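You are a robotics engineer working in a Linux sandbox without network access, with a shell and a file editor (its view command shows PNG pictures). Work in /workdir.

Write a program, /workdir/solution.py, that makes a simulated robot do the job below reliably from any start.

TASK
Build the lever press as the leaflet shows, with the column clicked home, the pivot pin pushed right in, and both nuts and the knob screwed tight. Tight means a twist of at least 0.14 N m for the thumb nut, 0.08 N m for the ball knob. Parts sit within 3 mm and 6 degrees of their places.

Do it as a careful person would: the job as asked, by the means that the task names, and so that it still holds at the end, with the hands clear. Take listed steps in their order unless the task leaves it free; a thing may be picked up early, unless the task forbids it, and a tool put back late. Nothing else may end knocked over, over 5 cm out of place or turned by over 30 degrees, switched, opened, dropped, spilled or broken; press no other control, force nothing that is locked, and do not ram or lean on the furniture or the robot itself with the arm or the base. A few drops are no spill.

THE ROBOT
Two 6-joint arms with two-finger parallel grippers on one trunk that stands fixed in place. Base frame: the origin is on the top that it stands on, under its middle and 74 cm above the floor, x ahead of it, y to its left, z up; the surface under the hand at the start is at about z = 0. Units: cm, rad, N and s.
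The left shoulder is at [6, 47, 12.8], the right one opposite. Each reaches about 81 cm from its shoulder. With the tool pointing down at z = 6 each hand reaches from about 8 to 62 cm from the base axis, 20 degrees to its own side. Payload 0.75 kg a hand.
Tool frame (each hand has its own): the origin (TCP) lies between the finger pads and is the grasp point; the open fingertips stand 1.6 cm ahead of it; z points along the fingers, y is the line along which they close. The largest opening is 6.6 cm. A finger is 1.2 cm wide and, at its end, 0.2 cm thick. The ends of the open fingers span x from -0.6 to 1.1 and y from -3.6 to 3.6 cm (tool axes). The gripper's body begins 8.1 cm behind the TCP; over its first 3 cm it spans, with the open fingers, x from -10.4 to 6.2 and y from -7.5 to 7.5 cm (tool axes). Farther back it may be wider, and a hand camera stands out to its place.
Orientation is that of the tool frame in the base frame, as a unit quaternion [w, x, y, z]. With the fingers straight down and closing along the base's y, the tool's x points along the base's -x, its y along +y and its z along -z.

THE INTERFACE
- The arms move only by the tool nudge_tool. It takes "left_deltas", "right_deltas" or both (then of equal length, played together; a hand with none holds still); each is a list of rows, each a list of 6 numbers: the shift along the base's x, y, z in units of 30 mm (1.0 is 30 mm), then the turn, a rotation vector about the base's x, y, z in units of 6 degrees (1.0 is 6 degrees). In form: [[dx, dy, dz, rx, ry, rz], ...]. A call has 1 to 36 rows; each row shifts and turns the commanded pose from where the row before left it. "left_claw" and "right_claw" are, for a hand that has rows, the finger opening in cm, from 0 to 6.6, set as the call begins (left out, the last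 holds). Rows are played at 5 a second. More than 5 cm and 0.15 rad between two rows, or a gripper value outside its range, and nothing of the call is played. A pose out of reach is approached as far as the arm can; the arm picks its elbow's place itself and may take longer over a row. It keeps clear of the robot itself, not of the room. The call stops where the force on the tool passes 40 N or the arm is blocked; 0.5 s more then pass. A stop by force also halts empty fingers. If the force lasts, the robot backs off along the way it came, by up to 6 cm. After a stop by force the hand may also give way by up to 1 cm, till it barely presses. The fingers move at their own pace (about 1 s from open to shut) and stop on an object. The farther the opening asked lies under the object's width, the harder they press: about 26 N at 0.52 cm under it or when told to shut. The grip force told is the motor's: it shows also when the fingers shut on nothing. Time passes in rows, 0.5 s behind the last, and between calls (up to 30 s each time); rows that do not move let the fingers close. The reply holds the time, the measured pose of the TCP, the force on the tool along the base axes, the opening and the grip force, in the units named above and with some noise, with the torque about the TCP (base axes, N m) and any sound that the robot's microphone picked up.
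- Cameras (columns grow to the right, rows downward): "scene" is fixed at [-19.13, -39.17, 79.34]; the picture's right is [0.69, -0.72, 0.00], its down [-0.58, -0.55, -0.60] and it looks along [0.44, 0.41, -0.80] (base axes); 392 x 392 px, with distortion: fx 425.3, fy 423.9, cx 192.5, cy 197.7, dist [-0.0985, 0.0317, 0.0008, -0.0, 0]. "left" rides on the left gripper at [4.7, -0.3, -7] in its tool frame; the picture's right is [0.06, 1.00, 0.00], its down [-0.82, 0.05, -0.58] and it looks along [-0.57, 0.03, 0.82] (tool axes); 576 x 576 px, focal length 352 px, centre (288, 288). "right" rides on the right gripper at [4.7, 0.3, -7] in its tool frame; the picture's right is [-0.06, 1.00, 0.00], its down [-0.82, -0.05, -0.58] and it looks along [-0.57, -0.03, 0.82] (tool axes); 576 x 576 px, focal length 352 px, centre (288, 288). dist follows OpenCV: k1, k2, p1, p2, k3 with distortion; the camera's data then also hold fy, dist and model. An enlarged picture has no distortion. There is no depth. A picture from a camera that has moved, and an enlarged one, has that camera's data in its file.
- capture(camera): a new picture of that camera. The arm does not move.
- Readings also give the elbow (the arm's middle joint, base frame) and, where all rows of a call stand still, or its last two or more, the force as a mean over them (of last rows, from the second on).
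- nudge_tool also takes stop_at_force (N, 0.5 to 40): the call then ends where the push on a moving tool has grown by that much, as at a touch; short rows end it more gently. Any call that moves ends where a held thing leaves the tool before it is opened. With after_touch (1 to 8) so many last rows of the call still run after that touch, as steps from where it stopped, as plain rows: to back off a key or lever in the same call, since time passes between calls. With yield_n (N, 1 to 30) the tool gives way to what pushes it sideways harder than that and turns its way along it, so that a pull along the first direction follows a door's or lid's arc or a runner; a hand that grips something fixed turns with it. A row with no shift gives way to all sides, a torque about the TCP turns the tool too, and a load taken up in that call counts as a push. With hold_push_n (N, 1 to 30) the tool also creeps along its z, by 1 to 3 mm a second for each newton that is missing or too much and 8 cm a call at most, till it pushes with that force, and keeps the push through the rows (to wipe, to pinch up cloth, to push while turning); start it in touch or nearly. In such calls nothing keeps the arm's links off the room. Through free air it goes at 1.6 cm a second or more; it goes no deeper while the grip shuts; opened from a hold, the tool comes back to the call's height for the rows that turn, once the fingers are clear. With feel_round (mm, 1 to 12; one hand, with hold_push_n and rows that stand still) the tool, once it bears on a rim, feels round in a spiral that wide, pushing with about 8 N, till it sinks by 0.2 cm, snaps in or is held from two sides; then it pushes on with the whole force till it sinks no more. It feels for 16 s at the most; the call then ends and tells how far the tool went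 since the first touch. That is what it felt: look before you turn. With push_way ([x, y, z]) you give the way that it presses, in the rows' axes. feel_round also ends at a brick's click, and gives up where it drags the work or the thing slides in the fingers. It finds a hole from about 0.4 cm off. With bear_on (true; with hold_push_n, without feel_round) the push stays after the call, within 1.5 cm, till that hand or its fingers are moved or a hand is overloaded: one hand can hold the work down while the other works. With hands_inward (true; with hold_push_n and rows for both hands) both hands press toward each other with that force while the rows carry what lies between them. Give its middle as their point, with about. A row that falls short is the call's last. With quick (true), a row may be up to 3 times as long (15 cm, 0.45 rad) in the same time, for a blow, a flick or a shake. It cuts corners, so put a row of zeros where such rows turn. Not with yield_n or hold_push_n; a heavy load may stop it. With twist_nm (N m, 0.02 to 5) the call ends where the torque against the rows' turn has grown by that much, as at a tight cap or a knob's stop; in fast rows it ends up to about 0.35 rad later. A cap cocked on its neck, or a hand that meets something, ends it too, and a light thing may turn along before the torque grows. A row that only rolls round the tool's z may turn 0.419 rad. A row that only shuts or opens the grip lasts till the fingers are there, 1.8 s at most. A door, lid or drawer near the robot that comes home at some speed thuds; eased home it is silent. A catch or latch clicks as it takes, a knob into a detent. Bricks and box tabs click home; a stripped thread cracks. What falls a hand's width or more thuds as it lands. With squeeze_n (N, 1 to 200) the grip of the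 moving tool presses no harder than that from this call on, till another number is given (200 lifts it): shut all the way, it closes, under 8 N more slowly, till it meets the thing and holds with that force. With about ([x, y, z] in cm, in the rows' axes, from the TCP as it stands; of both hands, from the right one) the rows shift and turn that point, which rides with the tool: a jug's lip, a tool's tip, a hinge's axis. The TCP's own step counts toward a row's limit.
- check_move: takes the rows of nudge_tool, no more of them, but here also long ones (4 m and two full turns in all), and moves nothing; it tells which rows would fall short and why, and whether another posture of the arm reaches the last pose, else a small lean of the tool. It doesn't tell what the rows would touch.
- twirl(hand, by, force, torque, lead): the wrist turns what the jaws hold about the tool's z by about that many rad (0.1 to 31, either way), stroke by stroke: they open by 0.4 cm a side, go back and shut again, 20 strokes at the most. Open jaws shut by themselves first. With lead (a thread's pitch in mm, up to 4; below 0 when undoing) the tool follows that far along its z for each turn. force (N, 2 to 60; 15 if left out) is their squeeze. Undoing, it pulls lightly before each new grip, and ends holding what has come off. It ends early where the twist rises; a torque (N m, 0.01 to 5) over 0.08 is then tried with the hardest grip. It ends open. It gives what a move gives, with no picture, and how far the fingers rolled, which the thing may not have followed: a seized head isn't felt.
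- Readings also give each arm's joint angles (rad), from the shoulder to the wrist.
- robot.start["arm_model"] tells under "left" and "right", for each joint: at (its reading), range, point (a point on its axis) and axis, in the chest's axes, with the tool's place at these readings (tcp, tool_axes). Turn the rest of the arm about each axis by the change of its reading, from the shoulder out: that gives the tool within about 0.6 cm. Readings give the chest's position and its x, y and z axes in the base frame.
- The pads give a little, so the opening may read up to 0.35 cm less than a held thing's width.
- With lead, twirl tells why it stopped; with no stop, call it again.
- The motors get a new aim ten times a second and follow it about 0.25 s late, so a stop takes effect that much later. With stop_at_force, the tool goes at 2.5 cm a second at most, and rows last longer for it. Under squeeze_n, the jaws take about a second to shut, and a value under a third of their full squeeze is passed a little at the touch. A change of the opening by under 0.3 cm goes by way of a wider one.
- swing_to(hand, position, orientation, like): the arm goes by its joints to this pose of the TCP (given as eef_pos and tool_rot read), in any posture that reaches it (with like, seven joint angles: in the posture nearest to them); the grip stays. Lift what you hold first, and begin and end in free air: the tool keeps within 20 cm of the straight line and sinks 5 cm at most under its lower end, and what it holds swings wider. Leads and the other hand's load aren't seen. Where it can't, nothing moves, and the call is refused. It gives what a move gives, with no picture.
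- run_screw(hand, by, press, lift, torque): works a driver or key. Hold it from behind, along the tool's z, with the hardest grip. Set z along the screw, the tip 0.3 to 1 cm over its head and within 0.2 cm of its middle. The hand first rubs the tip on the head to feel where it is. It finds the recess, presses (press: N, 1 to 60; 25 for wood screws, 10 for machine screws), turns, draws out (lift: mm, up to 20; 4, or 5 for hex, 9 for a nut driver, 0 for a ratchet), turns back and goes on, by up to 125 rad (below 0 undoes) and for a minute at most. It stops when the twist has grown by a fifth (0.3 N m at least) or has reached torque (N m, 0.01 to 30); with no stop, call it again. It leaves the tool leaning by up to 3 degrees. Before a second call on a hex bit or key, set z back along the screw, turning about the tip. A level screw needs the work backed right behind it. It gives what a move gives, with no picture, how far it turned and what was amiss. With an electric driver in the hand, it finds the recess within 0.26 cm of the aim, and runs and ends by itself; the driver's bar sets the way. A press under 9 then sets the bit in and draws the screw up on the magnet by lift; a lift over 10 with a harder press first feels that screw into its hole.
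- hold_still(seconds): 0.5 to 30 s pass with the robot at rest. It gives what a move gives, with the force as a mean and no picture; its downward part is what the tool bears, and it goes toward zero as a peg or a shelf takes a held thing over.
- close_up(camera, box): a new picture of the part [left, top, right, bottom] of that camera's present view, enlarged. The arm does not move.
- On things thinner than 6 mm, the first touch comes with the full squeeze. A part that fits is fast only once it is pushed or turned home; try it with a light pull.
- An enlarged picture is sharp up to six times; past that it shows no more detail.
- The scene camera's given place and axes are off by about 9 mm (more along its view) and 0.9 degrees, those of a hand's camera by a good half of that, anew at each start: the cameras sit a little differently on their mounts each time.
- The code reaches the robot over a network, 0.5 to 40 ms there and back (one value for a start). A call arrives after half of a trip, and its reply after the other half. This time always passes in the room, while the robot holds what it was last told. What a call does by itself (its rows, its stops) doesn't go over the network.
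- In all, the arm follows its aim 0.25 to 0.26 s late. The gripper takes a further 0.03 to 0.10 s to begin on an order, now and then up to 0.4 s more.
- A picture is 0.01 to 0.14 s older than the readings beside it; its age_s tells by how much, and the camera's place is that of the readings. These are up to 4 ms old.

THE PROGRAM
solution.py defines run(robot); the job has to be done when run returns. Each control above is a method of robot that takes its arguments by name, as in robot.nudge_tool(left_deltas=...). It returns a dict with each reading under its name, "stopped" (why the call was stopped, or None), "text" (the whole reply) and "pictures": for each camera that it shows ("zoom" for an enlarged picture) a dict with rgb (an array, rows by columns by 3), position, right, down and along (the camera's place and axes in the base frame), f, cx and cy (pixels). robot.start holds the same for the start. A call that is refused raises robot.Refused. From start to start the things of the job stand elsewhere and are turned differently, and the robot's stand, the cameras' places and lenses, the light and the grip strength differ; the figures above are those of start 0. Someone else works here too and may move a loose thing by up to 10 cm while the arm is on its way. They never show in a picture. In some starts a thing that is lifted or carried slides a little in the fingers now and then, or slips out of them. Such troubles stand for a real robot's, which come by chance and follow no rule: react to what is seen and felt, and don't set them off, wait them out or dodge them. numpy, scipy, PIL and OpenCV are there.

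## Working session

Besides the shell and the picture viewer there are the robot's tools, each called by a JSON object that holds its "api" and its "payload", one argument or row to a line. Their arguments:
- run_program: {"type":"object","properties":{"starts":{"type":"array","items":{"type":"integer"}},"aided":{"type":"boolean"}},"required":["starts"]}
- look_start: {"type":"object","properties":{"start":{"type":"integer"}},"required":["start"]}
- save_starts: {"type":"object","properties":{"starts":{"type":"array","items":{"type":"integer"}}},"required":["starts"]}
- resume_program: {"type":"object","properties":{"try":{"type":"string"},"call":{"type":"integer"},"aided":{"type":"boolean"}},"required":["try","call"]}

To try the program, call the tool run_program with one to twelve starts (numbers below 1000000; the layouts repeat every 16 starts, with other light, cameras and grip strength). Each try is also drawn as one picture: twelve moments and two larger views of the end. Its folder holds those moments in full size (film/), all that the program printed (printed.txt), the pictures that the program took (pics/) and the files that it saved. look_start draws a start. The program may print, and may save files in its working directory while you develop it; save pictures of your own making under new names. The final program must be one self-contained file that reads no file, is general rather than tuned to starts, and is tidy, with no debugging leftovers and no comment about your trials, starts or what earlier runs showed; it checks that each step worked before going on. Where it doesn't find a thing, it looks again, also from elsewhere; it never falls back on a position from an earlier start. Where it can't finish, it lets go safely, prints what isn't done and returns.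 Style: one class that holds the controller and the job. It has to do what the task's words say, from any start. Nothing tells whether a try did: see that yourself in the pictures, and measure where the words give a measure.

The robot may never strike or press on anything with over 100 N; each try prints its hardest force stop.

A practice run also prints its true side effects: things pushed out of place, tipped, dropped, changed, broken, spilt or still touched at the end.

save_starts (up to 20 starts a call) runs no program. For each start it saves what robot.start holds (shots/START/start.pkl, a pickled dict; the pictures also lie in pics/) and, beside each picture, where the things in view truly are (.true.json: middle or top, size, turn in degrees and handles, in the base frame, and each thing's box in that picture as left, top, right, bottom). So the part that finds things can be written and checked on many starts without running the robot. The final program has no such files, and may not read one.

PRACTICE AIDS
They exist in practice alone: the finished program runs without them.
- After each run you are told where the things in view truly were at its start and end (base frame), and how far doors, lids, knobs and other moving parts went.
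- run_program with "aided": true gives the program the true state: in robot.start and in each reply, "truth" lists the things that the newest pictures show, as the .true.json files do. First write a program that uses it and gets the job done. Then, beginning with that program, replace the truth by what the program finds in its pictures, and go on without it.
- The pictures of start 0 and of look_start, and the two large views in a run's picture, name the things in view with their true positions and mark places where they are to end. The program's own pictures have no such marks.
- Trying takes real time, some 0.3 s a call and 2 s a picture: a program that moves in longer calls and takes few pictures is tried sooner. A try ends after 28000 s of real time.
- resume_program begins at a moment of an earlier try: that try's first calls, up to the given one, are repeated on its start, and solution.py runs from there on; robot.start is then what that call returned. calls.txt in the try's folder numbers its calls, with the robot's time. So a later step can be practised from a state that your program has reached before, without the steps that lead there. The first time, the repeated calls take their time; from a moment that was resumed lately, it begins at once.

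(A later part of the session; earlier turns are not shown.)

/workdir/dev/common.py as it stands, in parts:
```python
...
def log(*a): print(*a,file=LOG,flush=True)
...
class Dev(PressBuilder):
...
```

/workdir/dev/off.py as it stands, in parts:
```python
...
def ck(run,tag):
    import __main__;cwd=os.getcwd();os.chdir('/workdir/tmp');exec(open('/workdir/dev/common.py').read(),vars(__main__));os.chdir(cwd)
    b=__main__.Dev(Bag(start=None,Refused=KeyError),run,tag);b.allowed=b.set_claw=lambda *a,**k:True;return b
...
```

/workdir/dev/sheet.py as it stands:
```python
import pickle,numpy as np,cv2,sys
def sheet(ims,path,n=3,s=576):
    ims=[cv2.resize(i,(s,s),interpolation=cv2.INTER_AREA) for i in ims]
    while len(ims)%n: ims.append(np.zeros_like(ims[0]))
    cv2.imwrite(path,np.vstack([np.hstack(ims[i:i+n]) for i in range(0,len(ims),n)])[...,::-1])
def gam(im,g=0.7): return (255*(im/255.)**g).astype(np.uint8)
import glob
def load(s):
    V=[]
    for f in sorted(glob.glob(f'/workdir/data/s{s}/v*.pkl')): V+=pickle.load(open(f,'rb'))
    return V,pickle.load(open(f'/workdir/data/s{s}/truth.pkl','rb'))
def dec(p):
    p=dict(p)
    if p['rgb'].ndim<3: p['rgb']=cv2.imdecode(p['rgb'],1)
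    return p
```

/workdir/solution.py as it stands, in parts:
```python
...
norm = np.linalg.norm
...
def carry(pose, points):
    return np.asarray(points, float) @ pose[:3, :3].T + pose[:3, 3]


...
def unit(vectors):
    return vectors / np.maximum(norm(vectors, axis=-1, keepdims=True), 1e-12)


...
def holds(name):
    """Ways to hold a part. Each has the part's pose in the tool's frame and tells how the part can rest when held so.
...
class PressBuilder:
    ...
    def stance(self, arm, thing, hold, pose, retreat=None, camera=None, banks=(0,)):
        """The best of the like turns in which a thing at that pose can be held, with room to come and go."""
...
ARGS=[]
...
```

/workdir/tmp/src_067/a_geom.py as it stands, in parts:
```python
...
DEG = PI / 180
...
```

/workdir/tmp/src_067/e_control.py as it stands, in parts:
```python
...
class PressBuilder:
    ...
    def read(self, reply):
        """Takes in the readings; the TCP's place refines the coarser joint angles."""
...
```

{"api": "run_program", "payload": {
  "starts": [1608,1624,1640,1656,1672,1688,1704,1720,1736,1752,1768,1784],
  "aided": true
}}

```text
start 1608: the program ran to its end; ended at 294 s after 771 calls; force stops 0; side effects: none; picture: runs/068_start1608/film.png
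truly, at the start (base frame, cm): press base middle [24.8, -3.5, 1.9], turned -140.0 degrees; die plate middle [2.9, 8.7, 0.5], turned -82.0 degrees; brass nest middle [25.8, 11.7, 1.2], turned -42.0 degrees; press head middle [44.5, 26.4, 4.4], turned 67.0 degrees; guide bush middle [40.8, -33.6, 1.9], turned 152.0 degrees; return spring middle [39.8, -29.2, 1.1], turned 167.0 degrees; steel ram middle [34.4, -18.3, 5.2], turned -84.0 degrees; finger guard middle [34.9, -23.4, 3.4], turned -84.0 degrees; red lever middle [21.9, -23.7, 1.6], turned -136.0 degrees; pivot pin middle [8.7, -30.2, 0.9], turned -73.0 degrees; thumb nut middle [12.2, 30.8, 0.7], turned -29.0 degrees; square column middle [27.2, 21.6, 5.6], turned -48.0 degrees; ball knob middle [22.4, -36.2, 1.4], turned 164.0 degrees; wooden holder middle [34.7, -20.9, 1.5], turned -84.0 degrees; leaflet middle [55.1, -4.5, 13.3], turned -89.0 degrees
truly, at the end (base frame, cm): press base middle [24.8, -3.5, 1.9], turned -140.0 degrees; die plate middle [2.9, 8.7, 0.5], turned -82.0 degrees; brass nest middle [25.8, 11.7, 1.2], turned -42.0 degrees; press head middle [44.5, 26.4, 4.4], turned 67.0 degrees; guide bush middle [40.8, -33.6, 1.9], turned 152.0 degrees; return spring middle [39.8, -29.2, 1.1], turned 167.0 degrees; steel ram middle [34.4, -18.3, 5.2], turned -84.0 degrees; finger guard middle [34.9, -23.4, 3.4], turned -84.0 degrees; red lever middle [21.9, -23.7, 1.6], turned -136.0 degrees; pivot pin middle [8.7, -30.2, 0.9], turned -73.0 degrees; thumb nut middle [12.2, 30.8, 0.7], turned -29.0 degrees; thumb nut middle [8.8, 35.6, 0.7], turned -19.0 degrees; square column middle [27.2, 21.6, 5.6], turned -48.0 degrees; ball knob middle [22.4, -36.2, 1.4], turned 164.0 degrees; wooden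 holder middle [34.7, -20.9, 1.5], turned -84.0 degrees
Setback: there is no grip that takes the nut to its place.
Setback: there is no grip that takes the nut to its place.
Setback: there is no grip that takes the nut to its place.
Setback: there is no grip that takes the nut to its place.
Not fitted: nut.

start 1624: the program ran to its end; ended at 287 s after 757 calls; force stops 0; side effects: none; picture: runs/068_start1624/film.png
truly, at the start (base frame, cm): press base middle [24.8, -3.5, 1.9], turned -140.0 degrees; die plate middle [2.9, 8.7, 0.5], turned -82.0 degrees; brass nest middle [25.8, 11.7, 1.2], turned -42.0 degrees; press head middle [44.5, 26.4, 4.4], turned 67.0 degrees; guide bush middle [40.8, -33.6, 1.9], turned 152.0 degrees; return spring middle [39.8, -29.2, 1.1], turned 167.0 degrees; steel ram middle [34.4, -18.3, 5.2], turned -84.0 degrees; finger guard middle [34.9, -23.4, 3.4], turned -84.0 degrees; red lever middle [21.9, -23.7, 1.6], turned -136.0 degrees; thumb nut middle [12.2, 30.8, 0.7], turned -29.0 degrees; thumb nut middle [8.8, 35.6, 0.7], turned -19.0 degrees; square column middle [27.2, 21.6, 5.6], turned -48.0 degrees; ball knob middle [22.4, -36.2, 1.4], turned 164.0 degrees; wooden holder middle [34.7, -20.9, 1.5], turned -84.0 degrees; leaflet middle [55.1, -4.5, 13.3], turned -89.0 degrees
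truly, at the end (base frame, cm): press base middle [24.8, -3.5, 1.9], turned -140.0 degrees; die plate middle [2.9, 8.7, 0.5], turned -82.0 degrees; brass nest middle [25.8, 11.7, 1.2], turned -42.0 degrees; press head middle [44.5, 26.4, 4.4], turned 67.0 degrees; guide bush middle [40.8, -33.6, 1.9], turned 152.0 degrees; return spring middle [39.8, -29.2, 1.1], turned 167.0 degrees; steel ram middle [34.4, -18.3, 5.2], turned -84.0 degrees; finger guard middle [34.9, -23.4, 3.4], turned -84.0 degrees; red lever middle [21.9, -23.7, 1.6], turned -136.0 degrees; pivot pin middle [8.7, -30.2, 0.9], turned -73.0 degrees; thumb nut middle [12.2, 30.8, 0.7], turned -29.0 degrees; thumb nut middle [8.8, 35.6, 0.7], turned -19.0 degrees; square column middle [27.2, 21.6, 5.6], turned -48.0 degrees; ball knob middle [22.4, -36.2, 1.4], turned 164.0 degrees; wooden holder middle [34.7, -20.9, 1.5], turned -84.0 degrees
Setback: there is no grip that takes the nut to its place.
Setback: there is no grip that takes the nut to its place.
Setback: there is no grip that takes the nut to its place.
Setback: there is no grip that takes the nut to its place.
Not fitted: nut.

start 1640: the program ran to its end; ended at 140 s after 121 calls; force stops 0; side effects: none; picture: runs/068_start1640/film.png
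truly, at the start (base frame, cm): press base middle [24.8, -3.5, 1.9], turned -140.0 degrees; die plate middle [2.9, 8.7, 0.5], turned -82.0 degrees; brass nest middle [25.8, 11.7, 1.2], turned -42.0 degrees; press head middle [44.5, 26.4, 4.4], turned 67.0 degrees; guide bush middle [40.8, -33.6, 1.9], turned 152.0 degrees; return spring middle [39.8, -29.2, 1.1], turned 167.0 degrees; steel ram middle [34.4, -18.3, 5.2], turned -84.0 degrees; finger guard middle [34.9, -23.4, 3.4], turned -84.0 degrees; red lever middle [21.9, -23.7, 1.6], turned -136.0 degrees; thumb nut middle [12.2, 30.8, 0.7], turned -29.0 degrees; thumb nut middle [8.8, 35.6, 0.7], turned -19.0 degrees; square column middle [27.2, 21.6, 5.6], turned -48.0 degrees; ball knob middle [22.4, -36.2, 1.4], turned 164.0 degrees; wooden holder middle [34.7, -20.9, 1.5], turned -84.0 degrees; leaflet middle [55.1, -4.5, 13.3], turned -89.0 degrees
truly, at the end (base frame, cm): press base middle [24.8, -3.5, 1.9], turned -140.0 degrees; die plate middle [2.9, 8.7, 0.5], turned -82.0 degrees; brass nest middle [25.8, 11.7, 1.2], turned -42.0 degrees; guide bush middle [40.8, -33.6, 1.9], turned 152.0 degrees; return spring middle [39.8, -29.2, 1.1], turned 167.0 degrees; steel ram middle [34.4, -18.3, 5.2], turned -84.0 degrees; finger guard middle [34.9, -23.4, 3.4], turned -84.0 degrees; red lever middle [21.9, -23.7, 1.6], turned -136.0 degrees; pivot pin middle [8.7, -30.2, 0.9], turned -73.0 degrees; thumb nut middle [12.2, 30.8, 0.7], turned -29.0 degrees; thumb nut middle [17.0, 2.8, 0.7], turned 87.0 degrees; square column middle [27.2, 21.6, 5.6], turned -48.0 degrees; ball knob middle [22.4, -36.2, 1.4], turned 164.0 degrees; wooden holder middle [34.7, -20.9, 1.5], turned -84.0 degrees;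 leaflet middle [55.1, -4.5, 13.3], turned -89.0 degrees

start 1656: the program ran to its end; ended at 265 s after 781 calls; force stops 0; side effects: none; picture: runs/068_start1656/film.png
truly, at the start (base frame, cm): press base middle [24.8, -3.5, 1.9], turned -140.0 degrees; die plate middle [2.9, 8.7, 0.5], turned -82.0 degrees; brass nest middle [25.8, 11.7, 1.2], turned -42.0 degrees; press head middle [44.5, 26.4, 4.4], turned 67.0 degrees; guide bush middle [40.8, -33.6, 1.9], turned 152.0 degrees; return spring middle [39.8, -29.2, 1.1], turned 167.0 degrees; steel ram middle [34.4, -18.3, 5.2], turned -84.0 degrees; finger guard middle [34.9, -23.4, 3.4], turned -84.0 degrees; red lever middle [21.9, -23.7, 1.6], turned -136.0 degrees; pivot pin middle [8.7, -30.2, 0.9], turned -73.0 degrees; thumb nut middle [12.2, 30.8, 0.7], turned -29.0 degrees; square column middle [27.2, 21.6, 5.6], turned -48.0 degrees; ball knob middle [22.4, -36.2, 1.4], turned 164.0 degrees; wooden holder middle [34.7, -20.9, 1.5], turned -84.0 degrees; leaflet middle [55.1, -4.5, 13.3], turned -89.0 degrees
truly, at the end (base frame, cm): press base middle [24.8, -3.5, 1.9], turned -140.0 degrees; die plate middle [2.9, 8.7, 0.5], turned -82.0 degrees; brass nest middle [25.8, 11.7, 1.2], turned -42.0 degrees; press head middle [44.5, 26.4, 4.4], turned 67.0 degrees; guide bush middle [40.8, -33.6, 1.9], turned 152.0 degrees; return spring middle [39.8, -29.2, 1.1], turned 167.0 degrees; steel ram middle [34.4, -18.3, 5.2], turned -84.0 degrees; finger guard middle [34.9, -23.4, 3.4], turned -84.0 degrees; red lever middle [21.9, -23.7, 1.6], turned -136.0 degrees; pivot pin middle [8.7, -30.2, 0.9], turned -73.0 degrees; thumb nut middle [12.2, 30.8, 0.7], turned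 -29.0 degrees; thumb nut middle [8.8, 35.6, 0.7], turned -19.0 degrees; square column middle [27.2, 21.6, 5.6], turned -48.0 degrees; ball knob middle [22.4, -36.2, 1.4], turned 164.0 degrees; wooden holder middle [34.7, -20.9, 1.5], turned -84.0 degrees
Setback: there is no grip that takes the nut to its place.
Setback: there is no grip that takes the nut to its place.
Setback: there is no grip that takes the nut to its place.
Setback: there is no grip that takes the nut to its place.
Not fitted: nut.

start 1672: the program ran to its end; ended at 281 s after 788 calls; force stops 0; side effects: none; picture: runs/068_start1672/film.png
truly, at the start (base frame, cm): press base middle [24.8, -3.5, 1.9], turned -140.0 degrees; die plate middle [2.9, 8.7, 0.5], turned -82.0 degrees; brass nest middle [25.8, 11.7, 1.2], turned -42.0 degrees; press head middle [44.5, 26.4, 4.4], turned 67.0 degrees; guide bush middle [40.8, -33.6, 1.9], turned 152.0 degrees; return spring middle [39.8, -29.2, 1.1], turned 167.0 degrees; steel ram middle [34.4, -18.3, 5.2], turned -84.0 degrees; finger guard middle [34.9, -23.4, 3.4], turned -84.0 degrees; red lever middle [21.9, -23.7, 1.6], turned -136.0 degrees; pivot pin middle [8.7, -30.2, 0.9], turned -73.0 degrees; thumb nut middle [12.2, 30.8, 0.7], turned -29.0 degrees; thumb nut middle [8.8, 35.6, 0.7], turned -19.0 degrees; square column middle [27.2, 21.6, 5.6], turned -48.0 degrees; ball knob middle [22.4, -36.2, 1.4], turned 164.0 degrees; wooden holder middle [34.7, -20.9, 1.5], turned -84.0 degrees; leaflet middle [55.1, -4.5, 13.3], turned -89.0 degrees
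truly, at the end (base frame, cm): press base middle [24.8, -3.5, 1.9], turned -140.0 degrees; die plate middle [2.9, 8.7, 0.5], turned -82.0 degrees; brass nest middle [25.8, 11.7, 1.2], turned -42.0 degrees; press head middle [44.5, 26.4, 4.4], turned 67.0 degrees; guide bush middle [40.8, -33.6, 1.9], turned 152.0 degrees; return spring middle [39.8, -29.2, 1.1], turned 167.0 degrees; steel ram middle [34.4, -18.3, 5.2], turned -84.0 degrees; finger guard middle [34.9, -23.4, 3.4], turned -84.0 degrees; red lever middle [21.9, -23.7, 1.6], turned -136.0 degrees; pivot pin middle [8.7, -30.2, 0.9], turned -73.0 degrees; thumb nut middle [12.2, 30.8, 0.7], turned -29.0 degrees; thumb nut middle [8.8, 35.6, 0.7], turned -19.0 degrees; square column middle [27.2, 21.6, 5.6], turned -48.0 degrees; ball knob middle [22.4, -36.2, 1.4], turned 164.0 degrees; wooden holder middle [34.7, -20.9, 1.5], turned -84.0 degrees
Setback: there is no grip that takes the nut to its place.
Setback: there is no grip that takes the nut to its place.
Setback: there is no grip that takes the nut to its place.
Setback: there is no grip that takes the nut to its place.
Not fitted: nut.

start 1688: the program ran to its end; ended at 139 s after 121 calls; force stops 0; side effects: none; picture: runs/068_start1688/film.png
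truly, at the start (base frame, cm): press base middle [24.8, -3.5, 1.9], turned -140.0 degrees; die plate middle [2.9, 8.7, 0.5], turned -82.0 degrees; brass nest middle [25.8, 11.7, 1.2], turned -42.0 degrees; press head middle [44.5, 26.4, 4.4], turned 67.0 degrees; guide bush middle [40.8, -33.6, 1.9], turned 152.0 degrees; return spring middle [39.8, -29.2, 1.1], turned 167.0 degrees; steel ram middle [34.4, -18.3, 5.2], turned -84.0 degrees; finger guard middle [34.9, -23.4, 3.4], turned -84.0 degrees; red lever middle [21.9, -23.7, 1.6], turned -136.0 degrees; pivot pin middle [8.7, -30.2, 0.9], turned -73.0 degrees; thumb nut middle [12.2, 30.8, 0.7], turned -29.0 degrees; thumb nut middle [8.8, 35.6, 0.7], turned -19.0 degrees; square column middle [27.2, 21.6, 5.6], turned -48.0 degrees; ball knob middle [22.4, -36.2, 1.4], turned 164.0 degrees; wooden holder middle [34.7, -20.8, 1.5], turned -84.0 degrees; leaflet middle [55.1, -4.5, 13.3], turned -89.0 degrees
truly, at the end (base frame, cm): press base middle [24.8, -3.5, 1.9], turned -140.0 degrees; die plate middle [2.9, 8.7, 0.5], turned -82.0 degrees; brass nest middle [25.8, 11.7, 1.2], turned -42.0 degrees; press head middle [44.5, 26.4, 4.4], turned 67.0 degrees; guide bush middle [40.8, -33.6, 1.9], turned 152.0 degrees; return spring middle [39.8, -29.2, 1.1], turned 167.0 degrees; steel ram middle [34.4, -18.3, 5.2], turned -84.0 degrees; finger guard middle [34.9, -23.4, 3.4], turned -84.0 degrees; red lever middle [21.9, -23.7, 1.6], turned -136.0 degrees; pivot pin middle [8.7, -30.2, 0.9], turned -73.0 degrees; thumb nut middle [12.2, 30.8, 0.7], turned -29.0 degrees; thumb nut middle [17.0, 2.8, 0.7], turned 87.0 degrees; ball knob middle [22.4, -36.2, 1.4], turned 164.0 degrees; wooden holder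 middle [34.7, -20.8, 1.5], turned -84.0 degrees; leaflet middle [55.1, -4.5, 13.3], turned -89.0 degrees

start 1704: the program ran to its end; ended at 263 s after 786 calls; force stops 0; side effects: none; picture: runs/068_start1704/film.png
truly, at the start (base frame, cm): press base middle [24.8, -3.5, 1.9], turned -140.0 degrees; die plate middle [2.9, 8.7, 0.5], turned -82.0 degrees; brass nest middle [25.8, 11.7, 1.2], turned -42.0 degrees; press head middle [44.5, 26.4, 4.4], turned 67.0 degrees; guide bush middle [40.8, -33.6, 1.9], turned 152.0 degrees; return spring middle [39.8, -29.2, 1.1], turned 167.0 degrees; steel ram middle [34.4, -18.3, 5.2], turned -84.0 degrees; finger guard middle [34.9, -23.4, 3.4], turned -84.0 degrees; red lever middle [21.9, -23.7, 1.6], turned -136.0 degrees; pivot pin middle [8.7, -30.2, 0.9], turned -73.0 degrees; thumb nut middle [12.2, 30.8, 0.7], turned -29.0 degrees; thumb nut middle [8.8, 35.6, 0.7], turned -19.0 degrees; square column middle [27.2, 21.6, 5.6], turned -48.0 degrees; ball knob middle [22.4, -36.2, 1.4], turned 164.0 degrees; wooden holder middle [34.7, -20.9, 1.5], turned -84.0 degrees; leaflet middle [55.1, -4.5, 13.3], turned -89.0 degrees
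truly, at the end (base frame, cm): press base middle [24.8, -3.5, 1.9], turned -140.0 degrees; die plate middle [2.9, 8.7, 0.5], turned -82.0 degrees; brass nest middle [25.8, 11.7, 1.2], turned -42.0 degrees; guide bush middle [40.8, -33.6, 1.9], turned 152.0 degrees; return spring middle [39.8, -29.2, 1.1], turned 167.0 degrees; steel ram middle [34.4, -18.3, 5.2], turned -84.0 degrees; finger guard middle [34.9, -23.4, 3.4], turned -84.0 degrees; red lever middle [21.9, -23.7, 1.6], turned -136.0 degrees; pivot pin middle [8.7, -30.2, 0.9], turned -73.0 degrees; thumb nut middle [12.2, 30.8, 0.7], turned -29.0 degrees; thumb nut middle [8.8, 35.6, 0.7], turned -19.0 degrees; square column middle [27.2, 21.6, 5.6], turned -48.0 degrees; ball knob middle [22.4, -36.2, 1.4], turned 164.0 degrees; wooden holder middle [34.7, -20.9, 1.5], turned -84.0 degrees
Setback: there is no grip that takes the nut to its place.
Setback: there is no grip that takes the nut to its place.
Setback: there is no grip that takes the nut to its place.
Setback: there is no grip that takes the nut to its place.
Not fitted: nut.

start 1720: the program ran to its end; ended at 139 s after 123 calls; force stops 0; side effects: none; picture: runs/068_start1720/film.png
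truly, at the start (base frame, cm): press base middle [24.8, -3.5, 1.9], turned -140.0 degrees; die plate middle [2.9, 8.7, 0.5], turned -82.0 degrees; brass nest middle [25.8, 11.7, 1.2], turned -42.0 degrees; press head middle [44.5, 26.4, 4.4], turned 67.0 degrees; guide bush middle [40.8, -33.6, 1.9], turned 152.0 degrees; return spring middle [39.8, -29.2, 1.1], turned 167.0 degrees; steel ram middle [34.4, -18.3, 5.2], turned -84.0 degrees; finger guard middle [34.9, -23.4, 3.4], turned -84.0 degrees; red lever middle [21.9, -23.7, 1.6], turned -136.0 degrees; pivot pin middle [8.7, -30.2, 0.9], turned -73.0 degrees; thumb nut middle [12.2, 30.8, 0.7], turned -29.0 degrees; thumb nut middle [8.8, 35.6, 0.7], turned -19.0 degrees; square column middle [27.2, 21.6, 5.6], turned -48.0 degrees; ball knob middle [22.4, -36.2, 1.4], turned 164.0 degrees; wooden holder middle [34.7, -20.9, 1.5], turned -84.0 degrees; leaflet middle [55.1, -4.5, 13.3], turned -89.0 degrees
truly, at the end (base frame, cm): press base middle [24.8, -3.5, 1.9], turned -140.0 degrees; die plate middle [2.9, 8.7, 0.5], turned -82.0 degrees; brass nest middle [25.8, 11.7, 1.2], turned -42.0 degrees; press head middle [44.5, 26.4, 4.4], turned 67.0 degrees; guide bush middle [40.8, -33.6, 1.9], turned 152.0 degrees; return spring middle [39.8, -29.2, 1.1], turned 167.0 degrees; steel ram middle [34.4, -18.3, 5.2], turned -84.0 degrees; finger guard middle [34.9, -23.4, 3.4], turned -84.0 degrees; red lever middle [21.9, -23.7, 1.6], turned -136.0 degrees; pivot pin middle [8.7, -30.2, 0.9], turned -73.0 degrees; thumb nut middle [12.2, 30.8, 0.7], turned -29.0 degrees; thumb nut middle [17.0, 2.8, 0.7], turned 88.0 degrees; square column middle [27.2, 21.6, 5.6], turned -48.0 degrees; ball knob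 middle [22.4, -36.2, 1.4], turned 164.0 degrees; wooden holder middle [34.7, -20.9, 1.5], turned -84.0 degrees; leaflet middle [55.1, -4.5, 13.3], turned -89.0 degrees

start 1736: the program ran to its end; ended at 276 s after 747 calls; force stops 0; side effects: none; picture: runs/068_start1736/film.png
truly, at the start (base frame, cm): press base middle [24.8, -3.5, 1.9], turned -140.0 degrees; die plate middle [2.9, 8.7, 0.5], turned -82.0 degrees; brass nest middle [25.8, 11.7, 1.2], turned -42.0 degrees; press head middle [44.5, 26.4, 4.4], turned 67.0 degrees; guide bush middle [40.8, -33.6, 1.9], turned 152.0 degrees; return spring middle [39.8, -29.2, 1.1], turned 167.0 degrees; steel ram middle [34.4, -18.3, 5.2], turned -84.0 degrees; finger guard middle [34.9, -23.4, 3.4], turned -84.0 degrees; red lever middle [21.9, -23.7, 1.6], turned -136.0 degrees; thumb nut middle [12.2, 30.8, 0.7], turned -29.0 degrees; thumb nut middle [8.8, 35.6, 0.7], turned -19.0 degrees; square column middle [27.2, 21.6, 5.6], turned -48.0 degrees; ball knob middle [22.4, -36.2, 1.4], turned 164.0 degrees; wooden holder middle [34.7, -20.9, 1.5], turned -84.0 degrees; leaflet middle [55.1, -4.5, 13.3], turned -89.0 degrees
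truly, at the end (base frame, cm): press base middle [24.8, -3.5, 1.9], turned -140.0 degrees; die plate middle [2.9, 8.7, 0.5], turned -82.0 degrees; brass nest middle [25.8, 11.7, 1.2], turned -42.0 degrees; press head middle [44.5, 26.4, 4.4], turned 67.0 degrees; guide bush middle [40.8, -33.6, 1.9], turned 152.0 degrees; return spring middle [39.8, -29.2, 1.1], turned 167.0 degrees; steel ram middle [34.4, -18.3, 5.2], turned -84.0 degrees; finger guard middle [34.9, -23.4, 3.4], turned -84.0 degrees; red lever middle [21.9, -23.7, 1.6], turned -136.0 degrees; pivot pin middle [8.7, -30.2, 0.9], turned -73.0 degrees; thumb nut middle [12.2, 30.8, 0.7], turned -29.0 degrees; thumb nut middle [8.8, 35.6, 0.7], turned -19.0 degrees; square column middle [27.2, 21.6, 5.6], turned -48.0 degrees; ball knob middle [22.4, -36.2, 1.4], turned 164.0 degrees; wooden holder middle [34.7, -20.9, 1.5], turned -84.0 degrees
Setback: there is no grip that takes the nut to its place.
Setback: there is no grip that takes the nut to its place.
Setback: there is no grip that takes the nut to its place.
Setback: there is no grip that takes the nut to its place.
Not fitted: nut.

start 1752: the program ran to its end; ended at 307 s after 808 calls; force stops 0; side effects: none; picture: runs/068_start1752/film.png
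truly, at the start (base frame, cm): press base middle [24.8, -3.5, 1.9], turned -140.0 degrees; die plate middle [2.9, 8.7, 0.5], turned -82.0 degrees; brass nest middle [25.8, 11.7, 1.2], turned -42.0 degrees; press head middle [44.5, 26.4, 4.4], turned 67.0 degrees; guide bush middle [40.8, -33.6, 1.9], turned 152.0 degrees; return spring middle [39.8, -29.2, 1.1], turned 167.0 degrees; steel ram middle [34.4, -18.3, 5.2], turned -84.0 degrees; finger guard middle [34.9, -23.4, 3.4], turned -84.0 degrees; red lever middle [21.9, -23.7, 1.6], turned -136.0 degrees; pivot pin middle [8.7, -30.2, 0.9], turned -73.0 degrees; thumb nut middle [12.2, 30.8, 0.7], turned -29.0 degrees; thumb nut middle [8.8, 35.6, 0.7], turned -19.0 degrees; square column middle [27.2, 21.6, 5.6], turned -48.0 degrees; ball knob middle [22.4, -36.2, 1.4], turned 164.0 degrees; wooden holder middle [34.7, -20.9, 1.5], turned -84.0 degrees; leaflet middle [55.1, -4.5, 13.3], turned -89.0 degrees
truly, at the end (base frame, cm): press base middle [24.8, -3.5, 1.9], turned -140.0 degrees; die plate middle [2.9, 8.7, 0.5], turned -82.0 degrees; brass nest middle [25.8, 11.7, 1.2], turned -42.0 degrees; press head middle [44.5, 26.4, 4.4], turned 67.0 degrees; guide bush middle [40.8, -33.6, 1.9], turned 152.0 degrees; return spring middle [39.8, -29.2, 1.1], turned 167.0 degrees; steel ram middle [34.4, -18.3, 5.2], turned -84.0 degrees; finger guard middle [34.9, -23.4, 3.4], turned -84.0 degrees; red lever middle [21.9, -23.7, 1.6], turned -136.0 degrees; pivot pin middle [8.7, -30.2, 0.9], turned -73.0 degrees; thumb nut middle [12.2, 30.8, 0.7], turned -29.0 degrees; thumb nut middle [8.8, 35.6, 0.7], turned -19.0 degrees; square column middle [27.2, 21.6, 5.6], turned -48.0 degrees; ball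 knob middle [22.4, -36.2, 1.4], turned 164.0 degrees; wooden holder middle [34.7, -20.9, 1.5], turned -84.0 degrees
Setback: there is no grip that takes the nut to its place.
Setback: there is no grip that takes the nut to its place.
Setback: there is no grip that takes the nut to its place.
Setback: there is no grip that takes the nut to its place.
Not fitted: nut.

start 1768: the program ran to its end; ended at 262 s after 779 calls; force stops 0; side effects: none; picture: runs/068_start1768/film.png
truly, at the start (base frame, cm): press base middle [24.8, -3.5, 1.9], turned -140.0 degrees; die plate middle [2.9, 8.7, 0.5], turned -82.0 degrees; brass nest middle [25.8, 11.7, 1.2], turned -42.0 degrees; press head middle [44.5, 26.4, 4.4], turned 67.0 degrees; guide bush middle [40.8, -33.6, 1.9], turned 152.0 degrees; return spring middle [39.8, -29.2, 1.1], turned 167.0 degrees; steel ram middle [34.4, -18.3, 5.2], turned -84.0 degrees; finger guard middle [34.9, -23.4, 3.4], turned -84.0 degrees; red lever middle [21.9, -23.7, 1.6], turned -136.0 degrees; pivot pin middle [8.7, -30.2, 0.9], turned -73.0 degrees; thumb nut middle [12.2, 30.8, 0.7], turned -29.0 degrees; thumb nut middle [8.8, 35.6, 0.7], turned -19.0 degrees; square column middle [27.2, 21.6, 5.6], turned -48.0 degrees; ball knob middle [22.4, -36.2, 1.4], turned 164.0 degrees; wooden holder middle [34.7, -20.9, 1.5], turned -84.0 degrees; leaflet middle [55.1, -4.5, 13.3], turned -89.0 degrees
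truly, at the end (base frame, cm): press base middle [24.8, -3.5, 1.9], turned -140.0 degrees; die plate middle [2.9, 8.7, 0.5], turned -82.0 degrees; brass nest middle [25.8, 11.7, 1.2], turned -42.0 degrees; press head middle [44.5, 26.4, 4.4], turned 67.0 degrees; guide bush middle [40.8, -33.6, 1.9], turned 152.0 degrees; return spring middle [39.8, -29.2, 1.1], turned 167.0 degrees; steel ram middle [34.4, -18.3, 5.2], turned -84.0 degrees; finger guard middle [34.9, -23.4, 3.4], turned -84.0 degrees; red lever middle [21.9, -23.7, 1.6], turned -136.0 degrees; pivot pin middle [8.7, -30.2, 0.9], turned -73.0 degrees; thumb nut middle [12.2, 30.8, 0.7], turned -29.0 degrees; thumb nut middle [8.8, 35.6, 0.7], turned -19.0 degrees; square column middle [27.2, 21.6, 5.6], turned -48.0 degrees; ball knob middle [22.4, -36.2, 1.4], turned 164.0 degrees; wooden holder middle [34.7, -20.9, 1.5], turned -84.0 degrees
Setback: there is no grip that takes the nut to its place.
Setback: there is no grip that takes the nut to its place.
Setback: there is no grip that takes the nut to its place.
Setback: there is no grip that takes the nut to its place.
Not fitted: nut.

start 1784: the program ran to its end; ended at 278 s after 785 calls; force stops 0; side effects: none; picture: runs/068_start1784/film.png
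truly, at the start (base frame, cm): press base middle [24.8, -3.5, 1.9], turned -140.0 degrees; die plate middle [2.9, 8.7, 0.5], turned -82.0 degrees; brass nest middle [25.8, 11.7, 1.2], turned -42.0 degrees; press head middle [44.5, 26.4, 4.4], turned 67.0 degrees; guide bush middle [40.8, -33.6, 1.9], turned 152.0 degrees; return spring middle [39.8, -29.2, 1.1], turned 167.0 degrees; steel ram middle [34.4, -18.3, 5.2], turned -84.0 degrees; finger guard middle [34.9, -23.4, 3.4], turned -84.0 degrees; red lever middle [21.9, -23.7, 1.6], turned -136.0 degrees; pivot pin middle [8.7, -30.2, 0.9], turned -73.0 degrees; thumb nut middle [8.8, 35.6, 0.7], turned -19.0 degrees; square column middle [27.2, 21.6, 5.6], turned -48.0 degrees; ball knob middle [22.4, -36.2, 1.4], turned 164.0 degrees; wooden holder middle [34.7, -20.9, 1.5], turned -84.0 degrees; leaflet middle [55.1, -4.5, 13.3], turned -89.0 degrees
truly, at the end (base frame, cm): press base middle [24.8, -3.5, 1.9], turned -140.0 degrees; die plate middle [2.9, 8.7, 0.5], turned -82.0 degrees; brass nest middle [25.8, 11.7, 1.2], turned -42.0 degrees; press head middle [44.5, 26.4, 4.4], turned 67.0 degrees; guide bush middle [40.8, -33.6, 1.9], turned 152.0 degrees; return spring middle [39.8, -29.2, 1.1], turned 167.0 degrees; steel ram middle [34.4, -18.3, 5.2], turned -84.0 degrees; finger guard middle [34.9, -23.4, 3.4], turned -84.0 degrees; red lever middle [21.9, -23.7, 1.6], turned -136.0 degrees; pivot pin middle [8.7, -30.2, 0.9], turned -73.0 degrees; thumb nut middle [12.2, 30.8, 0.7], turned -29.0 degrees; thumb nut middle [8.8, 35.6, 0.7], turned -19.0 degrees; square column middle [27.2, 21.6, 5.6], turned -48.0 degrees; ball knob middle [22.4, -36.2, 1.4], turned 164.0 degrees; wooden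 holder middle [34.7, -20.9, 1.5], turned -84.0 degrees
Setback: there is no grip that takes the nut to its place.
Setback: there is no grip that takes the nut to its place.
Setback: there is no grip that takes the nut to its place.
Setback: there is no grip that takes the nut to its place.
Not fitted: nut.
```

```bash
cd /workdir && for d in runs/068_*; do echo $d $(grep -E "RES|=====|took" $d/log.txt | cut -c1-110| tr '\n' ' '); done; grep CHECK runs/068_start1608/log.txt | cut -c1-200 | head -40; ls runs | grep -E "start(8|24|40|56|72|104)$"
```

```text
runs/068_start1608 RES nut 11.4 nominal - true: out 0.00 up -0.01
runs/068_start1624 RES nut 11.5 nominal - true: out -0.06 up -0.06
runs/068_start1640 RES nut 11.5 nominal - true: out -0.05 up -0.03 ===== nut left 9.2 (0, 30) [ 0. 0. 1. 17. 3. -0.] False took [-0.06 0.04 0.1 ] 3.72 RES OK 121
runs/068_start1656 RES nut 11.5 nominal - true: out -0.05 up -0.00
runs/068_start1672 RES nut 11.4 nominal - true: out -0.02 up 0.02
runs/068_start1688 RES nut 11.5 nominal - true: out -0.00 up -0.03 ===== nut left 9.3 (0, 30) [ 0. 0. 1. 17. 3. -0.] False took [-0.08 -0.01 0.11] 3.69 RES OK 121
runs/068_start1704 RES nut 11.4 nominal - true: out -0.04 up -0.08
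runs/068_start1720 RES nut 11.5 nominal - true: out -0.05 up -0.01 ===== nut left 9.3 (0, 30) [ 0. 0. 1. 17. 3. -0.] False took [-0.01 0.02 0.12] 3.72 RES OK 123
runs/068_start1736 RES nut 11.5 nominal - true: out -0.02 up -0.06
runs/068_start1752 RES nut 11.5 nominal - true: out -0.06 up -0.04
runs/068_start1768 RES nut 11.4 nominal - true: out -0.04 up -0.05
runs/068_start1784 RES nut 11.5 nominal - true: out -0.01 up 0.02
CHECKPOINT survey real 111 cpu 20 48
   CHECK left hand would fall short: row 7 (row 7: the arm would meet the robot's body; short by 1.7 cm and 0.0 rad; no clear posture reaches the las
   CHECK left hand would fall short: row 7 (row 7: the arm would meet the robot's body; short by 2.0 cm and 0.0 rad; no clear posture reaches the las
   CHECK left hand would fall short: row 7 (row 7: the arm would meet the robot's body; short by 0.4 cm and 0.0 rad; no clear posture reaches the las
   CHECK left hand would fall short: row 7 (row 7: the arm would meet the robot's body; short by 2.5 cm and 0.0 rad; no clear posture reaches the las
   CHECK left hand would fall short: row 8 (row 8: the arm would meet the robot's body; short by 1.2 cm and 0.0 rad; no clear posture reaches the las
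   CHECK left hand would fall short: row 9 (row 9: the arm would meet the robot's body; short by 1.5 cm and 0.0 rad; no clear posture reaches the las
   CHECK left hand would fall short: row 10 (row 10: the arm would meet the robot's body; short by 0.4 cm and 0.0 rad; no clear posture reaches the l
   CHECK left hand would fall short: row 10 (row 10: the arm would meet the robot's body; short by 1.3 cm and 0.0 rad; no clear posture reaches the l
   CHECK left hand would fall short: row 10 (row 10: the arm would meet the robot's body; short by 0.6 cm and 0.0 rad; no clear posture reaches the l
   CHECK left hand would fall short: row 10 (row 10: the arm would meet the robot's body; short by 0.6 cm and 0.0 rad; no clear posture reaches the l
   CHECK left hand would fall short: row 10 (row 10: the arm would meet the robot's body; short by 1.1 cm and 0.0 rad; no clear posture reaches the l
   CHECK left hand would fall short: row 9 (row 9: the arm would meet the robot's body; short by 2.5 cm and 0.0 rad; no clear posture reaches the las
   CHECK left hand would fall short: row 9 (row 9: the arm would meet the robot's body; short by 1.4 cm and 0.0 rad; no clear posture reaches the las
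   CHECK left hand would fall short: row 9 (row 9: the arm would meet the robot's body; short by 0.7 cm and 0.0 rad; no clear posture reaches the las
   CHECK left hand would fall short: row 9 (row 9: the arm would meet the robot's body; short by 2.0 cm and 0.0 rad; no clear posture reaches the las
   CHECK left hand would fall short: row 9 (row 9: the arm would meet the robot's body; short by 1.1 cm and 0.0 rad; no clear posture reaches the las
   CHECK left hand would fall short: row 10 (row 10: the arm would meet the robot's body; short by 0.9 cm and 0.0 rad; no clear posture reaches the l
   CHECK left hand would fall short: row 10 (row 10: the arm would meet the robot's body; short by 0.6 cm and 0.0 rad; no clear posture reaches the l
   CHECK left hand would fall short: row 9 (row 9: the arm would meet the robot's body; short by 2.3 cm and 0.0 rad; no clear posture reaches the las
   CHECK left hand would fall short: row 9 (row 9: the arm would meet the robot's body; short by 1.1 cm and 0.0 rad; no clear posture reaches the las
   CHECK left hand would fall short: row 9 (row 9: the arm would meet the robot's body; short by 1.1 cm and 0.0 rad; no clear posture reaches the las
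   CHECK left hand would fall short: row 9 (row 9: the arm would meet the robot's body; short by 0.5 cm and 0.0 rad; no clear posture reaches the las
   CHECK left hand would fall short: row 9 (row 9: the arm would meet the robot's body; short by 1.7 cm and 0.0 rad; no clear posture reaches the las
   CHECK left hand would fall short: row 9 (row 9: the arm would meet the robot's body; short by 0.7 cm and 0.0 rad; no clear posture reaches the las
   CHECK left hand would fall short: row 10 (row 10: the arm would meet the robot's body; short by 0.4 cm and 0.0 rad; no clear posture reaches the l
   CHECK left hand would fall short: row 7 (row 7: the arm would meet the robot's body; short by 1.7 cm and 0.0 rad; no clear posture reaches the las
   CHECK left hand would fall short: row 7 (row 7: the arm would meet the robot's body; short by 2.0 cm and 0.0 rad; no clear posture reaches the las
   CHECK left hand would fall short: row 7 (row 7: the arm would meet the robot's body; short by 0.4 cm and 0.0 rad; no clear posture reaches the las
   CHECK left hand would fall short: row 7 (row 7: the arm would meet the robot's body; short by 2.5 cm and 0.0 rad; no clear posture reaches the las
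   CHECK left hand would fall short: row 8 (row 8: the arm would meet the robot's body; short by 1.2 cm and 0.0 rad; no clear posture reaches the las
   CHECK left hand would fall short: row 9 (row 9: the arm would meet the robot's body; short by 1.5 cm and 0.0 rad; no clear posture reaches the las
   CHECK left hand would fall short: row 10 (row 10: the arm would meet the robot's body; short by 0.4 cm and 0.0 rad; no clear posture reaches the l
   CHECK left hand would fall short: row 10 (row 10: the arm would meet the robot's body; short by 1.3 cm and 0.0 rad; no clear posture reaches the l
   CHECK left hand would fall short: row 10 (row 10: the arm would meet the robot's body; short by 0.6 cm and 0.0 rad; no clear posture reaches the l
   CHECK left hand would fall short: row 10 (row 10: the arm would meet the robot's body; short by 0.6 cm and 0.0 rad; no clear posture reaches the l
   CHECK left hand would fall short: row 10 (row 10: the arm would meet the robot's body; short by 1.1 cm and 0.0 rad; no clear posture reaches the l
   CHECK left hand would fall short: row 9 (row 9: the arm would meet the robot's body; short by 2.5 cm and 0.0 rad; no clear posture reaches the las
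   CHECK left hand would fall short: row 9 (row 9: the arm would meet the robot's body; short by 1.4 cm and 0.0 rad; no clear posture reaches the las
   CHECK left hand would fall short: row 9 (row 9: the arm would meet the robot's body; short by 0.7 cm and 0.0 rad; no clear posture reaches the las
009_start8
025_start8
056_start24
058_start24
059_start40
062_start56
064_start104
065_start104
065_start72
066_start104
067_start104
```

```bash
cd /workdir && cat > tmp/q.py <<'E'
exec(open('/workdir/dev/off.py').read())
for r in ['068_start1608','068_start1624','068_start1640','068_start1704','065_start104','065_start72','062_start56','065_start111']:
    b=ck(r,'survey')
    for a in b.arms: print(r,a.name,a.errors[:6]/DEG,a.errors[12:15],a.shoulder)
    print([t.pose[:3,3] for t in b.parts if t.name=='nut'])
E
python3 tmp/q.py
```

```text
068_start1608 left [ 0.42 -0.26 -0.11 -1.32 -0.3  -1.63] [-0.25  0.12  0.05] [ 6.01 47.02 12.8 ]
068_start1608 right [-0.1  -0.07 -0.16  0.68  1.21  0.63] [ 0.23 -0.13  0.06] [  6.01 -46.98  12.8 ]
[array([12.11, 31.04, -0.  ]), array([ 8.7 , 35.93, -0.  ])]
068_start1624 left [ 0.4   0.05 -0.13 -1.26 -0.4  -1.66] [-0.26  0.08  0.15] [ 5.98 46.99 12.78]
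068_start1624 right [-0.14 -0.16 -0.01  0.65  1.24  0.7 ] [ 0.24 -0.08  0.07] [  5.98 -47.01  12.78]
[array([12.12, 30.92, -0.  ]), array([ 8.71, 35.82, -0.  ])]
068_start1640 left [ 0.44  0.07 -0.18 -1.32 -0.51 -1.64] [-0.29  0.18  0.15] [ 5.99 47.02 12.8 ]
068_start1640 right [-0.18 -0.09 -0.26  0.66  1.32  0.63] [ 0.29 -0.19  0.15] [  5.99 -46.98  12.8 ]
[array([ 8.73, 35.86,  0.  ]), array([12.13, 30.98,  0.  ])]
068_start1704 left [ 0.41  0.07 -0.2  -1.35 -0.42 -1.62] [-0.27  0.15  0.17] [ 5.99 47.01 12.79]
068_start1704 right [-0.17 -0.05 -0.06  0.7   1.1   0.62] [ 0.27 -0.15  0.06] [  5.99 -46.99  12.79]
[array([12.16, 30.97,  0.  ]), array([ 8.73, 35.91,  0.  ])]
065_start104 left [ 0.33  0.1  -0.18 -1.25 -0.43 -1.74] [-0.28  0.15  0.14] [ 5.99 47.   12.78]
065_start104 right [-0.28 -0.11 -0.07  0.8   1.23  0.46] [ 0.29 -0.15  0.07] [  5.99 -47.    12.78]
[array([12.12, 30.95,  0.  ]), array([ 8.73, 35.86,  0.  ])]
065_start72 left [ 0.33  0.23 -0.22 -1.3  -0.52 -1.68] [-0.29  0.18  0.19] [ 5.99 47.   12.8 ]
065_start72 right [-0.3  -0.19 -0.19  0.72  1.31  0.58] [ 0.28 -0.19  0.09] [  5.99 -47.    12.8 ]
[array([12.2 , 30.95,  0.  ]), array([ 8.77, 35.88, -0.  ])]
062_start56 left [ 0.38 -0.02 -0.15 -1.29 -0.44 -1.63] [-0.29  0.09  0.09] [ 6.   47.   12.82]
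062_start56 right [-0.23 -0.18 -0.16  0.69  1.31  0.62] [ 0.29 -0.09  0.09] [  6.   -47.    12.82]
[array([12.1 , 30.92,  0.  ]), array([ 8.68, 35.84,  0.  ])]
065_start111 left [-0.92  0.32 -0.14  2.24  1.12 -0.78] [0.21 0.32 0.22] [ 5.98 47.01 12.81]
065_start111 right [-0.47  0.12 -0.32  2.67 -1.71  1.13] [-0.22 -0.32  0.23] [  5.98 -46.99  12.81]
[array([12.75, 23.53,  0.  ]), array([38.37, 44.59, -0.  ])]
```

```bash
cd /workdir && cat > tmp/q.py <<'E'
exec(open('/workdir/dev/off.py').read())
b=ck('068_start1608','survey');t=b.parts[2];a=b.arms[0]
print([(h.tilt,round(h.rank,1),h.lies) for h in holds('nut') if abs(h.tilt) in(30,40)])
for h in holds('nut'):
    def sq(arm,tools,op):
        tip=carry(tools[0],[.4,0,1.6]);o=tip-a.shoulder
        print(h.tilt,round(h.rank,1),'tip r %.2f h %.2f'%(norm(o[:2]),tip[2]),'off radial %.0f'%(np.arccos(-unit(o[:2])@unit(tools[0][:2,2]))/DEG));return np.inf
    b.squeeze=sq
    if abs(h.tilt) in(30,40,50): b.stance(a,t,h,t.pose)
E
python3 tmp/q.py; grep -n "short" solution.py | head
```

```text
[(30, 0, {0}), (40, 0, {0, 1}), (-30, 0, {0}), (-40, 0, {0}), (30, 5.6, {0}), (30, 10.4, {0}), (-30, 5.6, {0}), (-30, 10.4, {0}), (40, 5.6, {0, 1}), (40, 10.4, {0, 1}), (-40, 5.6, {0}), (-40, 10.4, {0}), (30, 1, set()), (40, 1, {1}), (-30, 1, set()), (-40, 1, set()), (30, 6.6, set()), (30, 11.4, set()), (-30, 6.6, set()), (-30, 11.4, set()), (40, 6.6, {1}), (40, 11.4, {1}), (-40, 6.6, set()), (-40, 11.4, set())]
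30 0 tip r 11.02 h 0.63 off radial 0
30 0 tip r 11.04 h 0.63 off radial 15
40 0 tip r 10.95 h 0.70 off radial 0
40 0 tip r 10.96 h 0.70 off radial 16
40 0 tip r 10.96 h 0.70 off radial 15
40 0 tip r 11.01 h 0.70 off radial 31
40 0 tip r 11.09 h 0.70 off radial 46
30 5.6 tip r 11.37 h 0.63 off radial 0
30 5.6 tip r 11.37 h 0.63 off radial 15
30 5.6 tip r 11.38 h 0.63 off radial 30
30 10.4 tip r 11.67 h 0.63 off radial 0
30 10.4 tip r 11.66 h 0.63 off radial 15
30 10.4 tip r 11.67 h 0.63 off radial 14
30 10.4 tip r 11.64 h 0.63 off radial 29
40 5.6 tip r 11.30 h 0.70 off radial 0
40 5.6 tip r 11.30 h 0.70 off radial 15
40 5.6 tip r 11.30 h 0.70 off radial 15
40 5.6 tip r 11.31 h 0.70 off radial 30
40 5.6 tip r 11.33 h 0.70 off radial 45
40 10.4 tip r 11.60 h 0.70 off radial 0
40 10.4 tip r 11.59 h 0.70 off radial 15
40 10.4 tip r 11.59 h 0.70 off radial 14
40 10.4 tip r 11.57 h 0.70 off radial 29
40 10.4 tip r 11.54 h 0.70 off radial 44
40 10.4 tip r 11.51 h 0.70 off radial 59
77:    """The shortest rotation that takes one direction to another, as a vector."""
708:    The last resort is a slanting pinch that stops short, for a part that lies where the hand can't quite get."""
711:    styles += [(tilt, short) for tilt in (30, -30, 40, -40) for short in (0.35, 0.65)]
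715:            for tilt, short in styles:
717:                tool = frame(way.point - short * unit(ahead * [1, 1, 0]), np.column_stack([np.cross(across, ahead), across, ahead]))
721:                    found.append(Bag(pose=inv(tool), width=way.width, opening=opening, tilt=tilt, rank=rank + 16 * short,
849:        """Goes a short way by the joints, which lands more exactly than rows do and sets the motors' aim anew."""
869:        return "fall short" not in reply["text"] or alone and "other arm" in reply["text"]
940:        """The shortest of several ways to a tool pose, over or round things, that keeps clear of them; or None."""
1353:    def shortfall(self, view, thing):
```

```bash
cd /workdir && cat > dev/gd2.py <<'E'
def run(robot):
    import re
    b=Dev(robot,*ARGS[0].split(':'));a=b.arms[0];t=min(b.parts,key=lambda t:norm(t.pose[:3,3]-a.shoulder))
    ask=b.ask;sq=b.squeeze;last=[]
    def ask2(c,**k):
        r=ask(c,**k)
        if c=='check_move': last.append((len(list(k.values())[0]),re.findall(r'row (\d+): [^;]*; short by ([\d.]+)',r['text']) or r['text'][:60]))
        return r
    b.ask=ask2
    for h in holds('nut'):
        def s2(arm,tools,op):
            last.clear();c=sq(arm,tools,op);tip=carry(tools[0],[.4,0,1.6]);o=tip-a.shoulder
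            log('RES',h.tilt,round(h.rank,1),'r %.2f h %.2f'%(norm(o[:2]),tip[2]),'off %.0f'%(np.arcsin(np.cross(-unit(o*[1,1,0]),unit(tools[0][:3,2]*[1,1,0]))[2])/DEG),c,last,arm.opening);return np.inf
        b.squeeze=s2
        if abs(h.tilt) in(30,40,50): b.stance(a,t,h,t.pose)
E
python3 build.py gd2 068_start1608:survey
```

```text
(no output)
```

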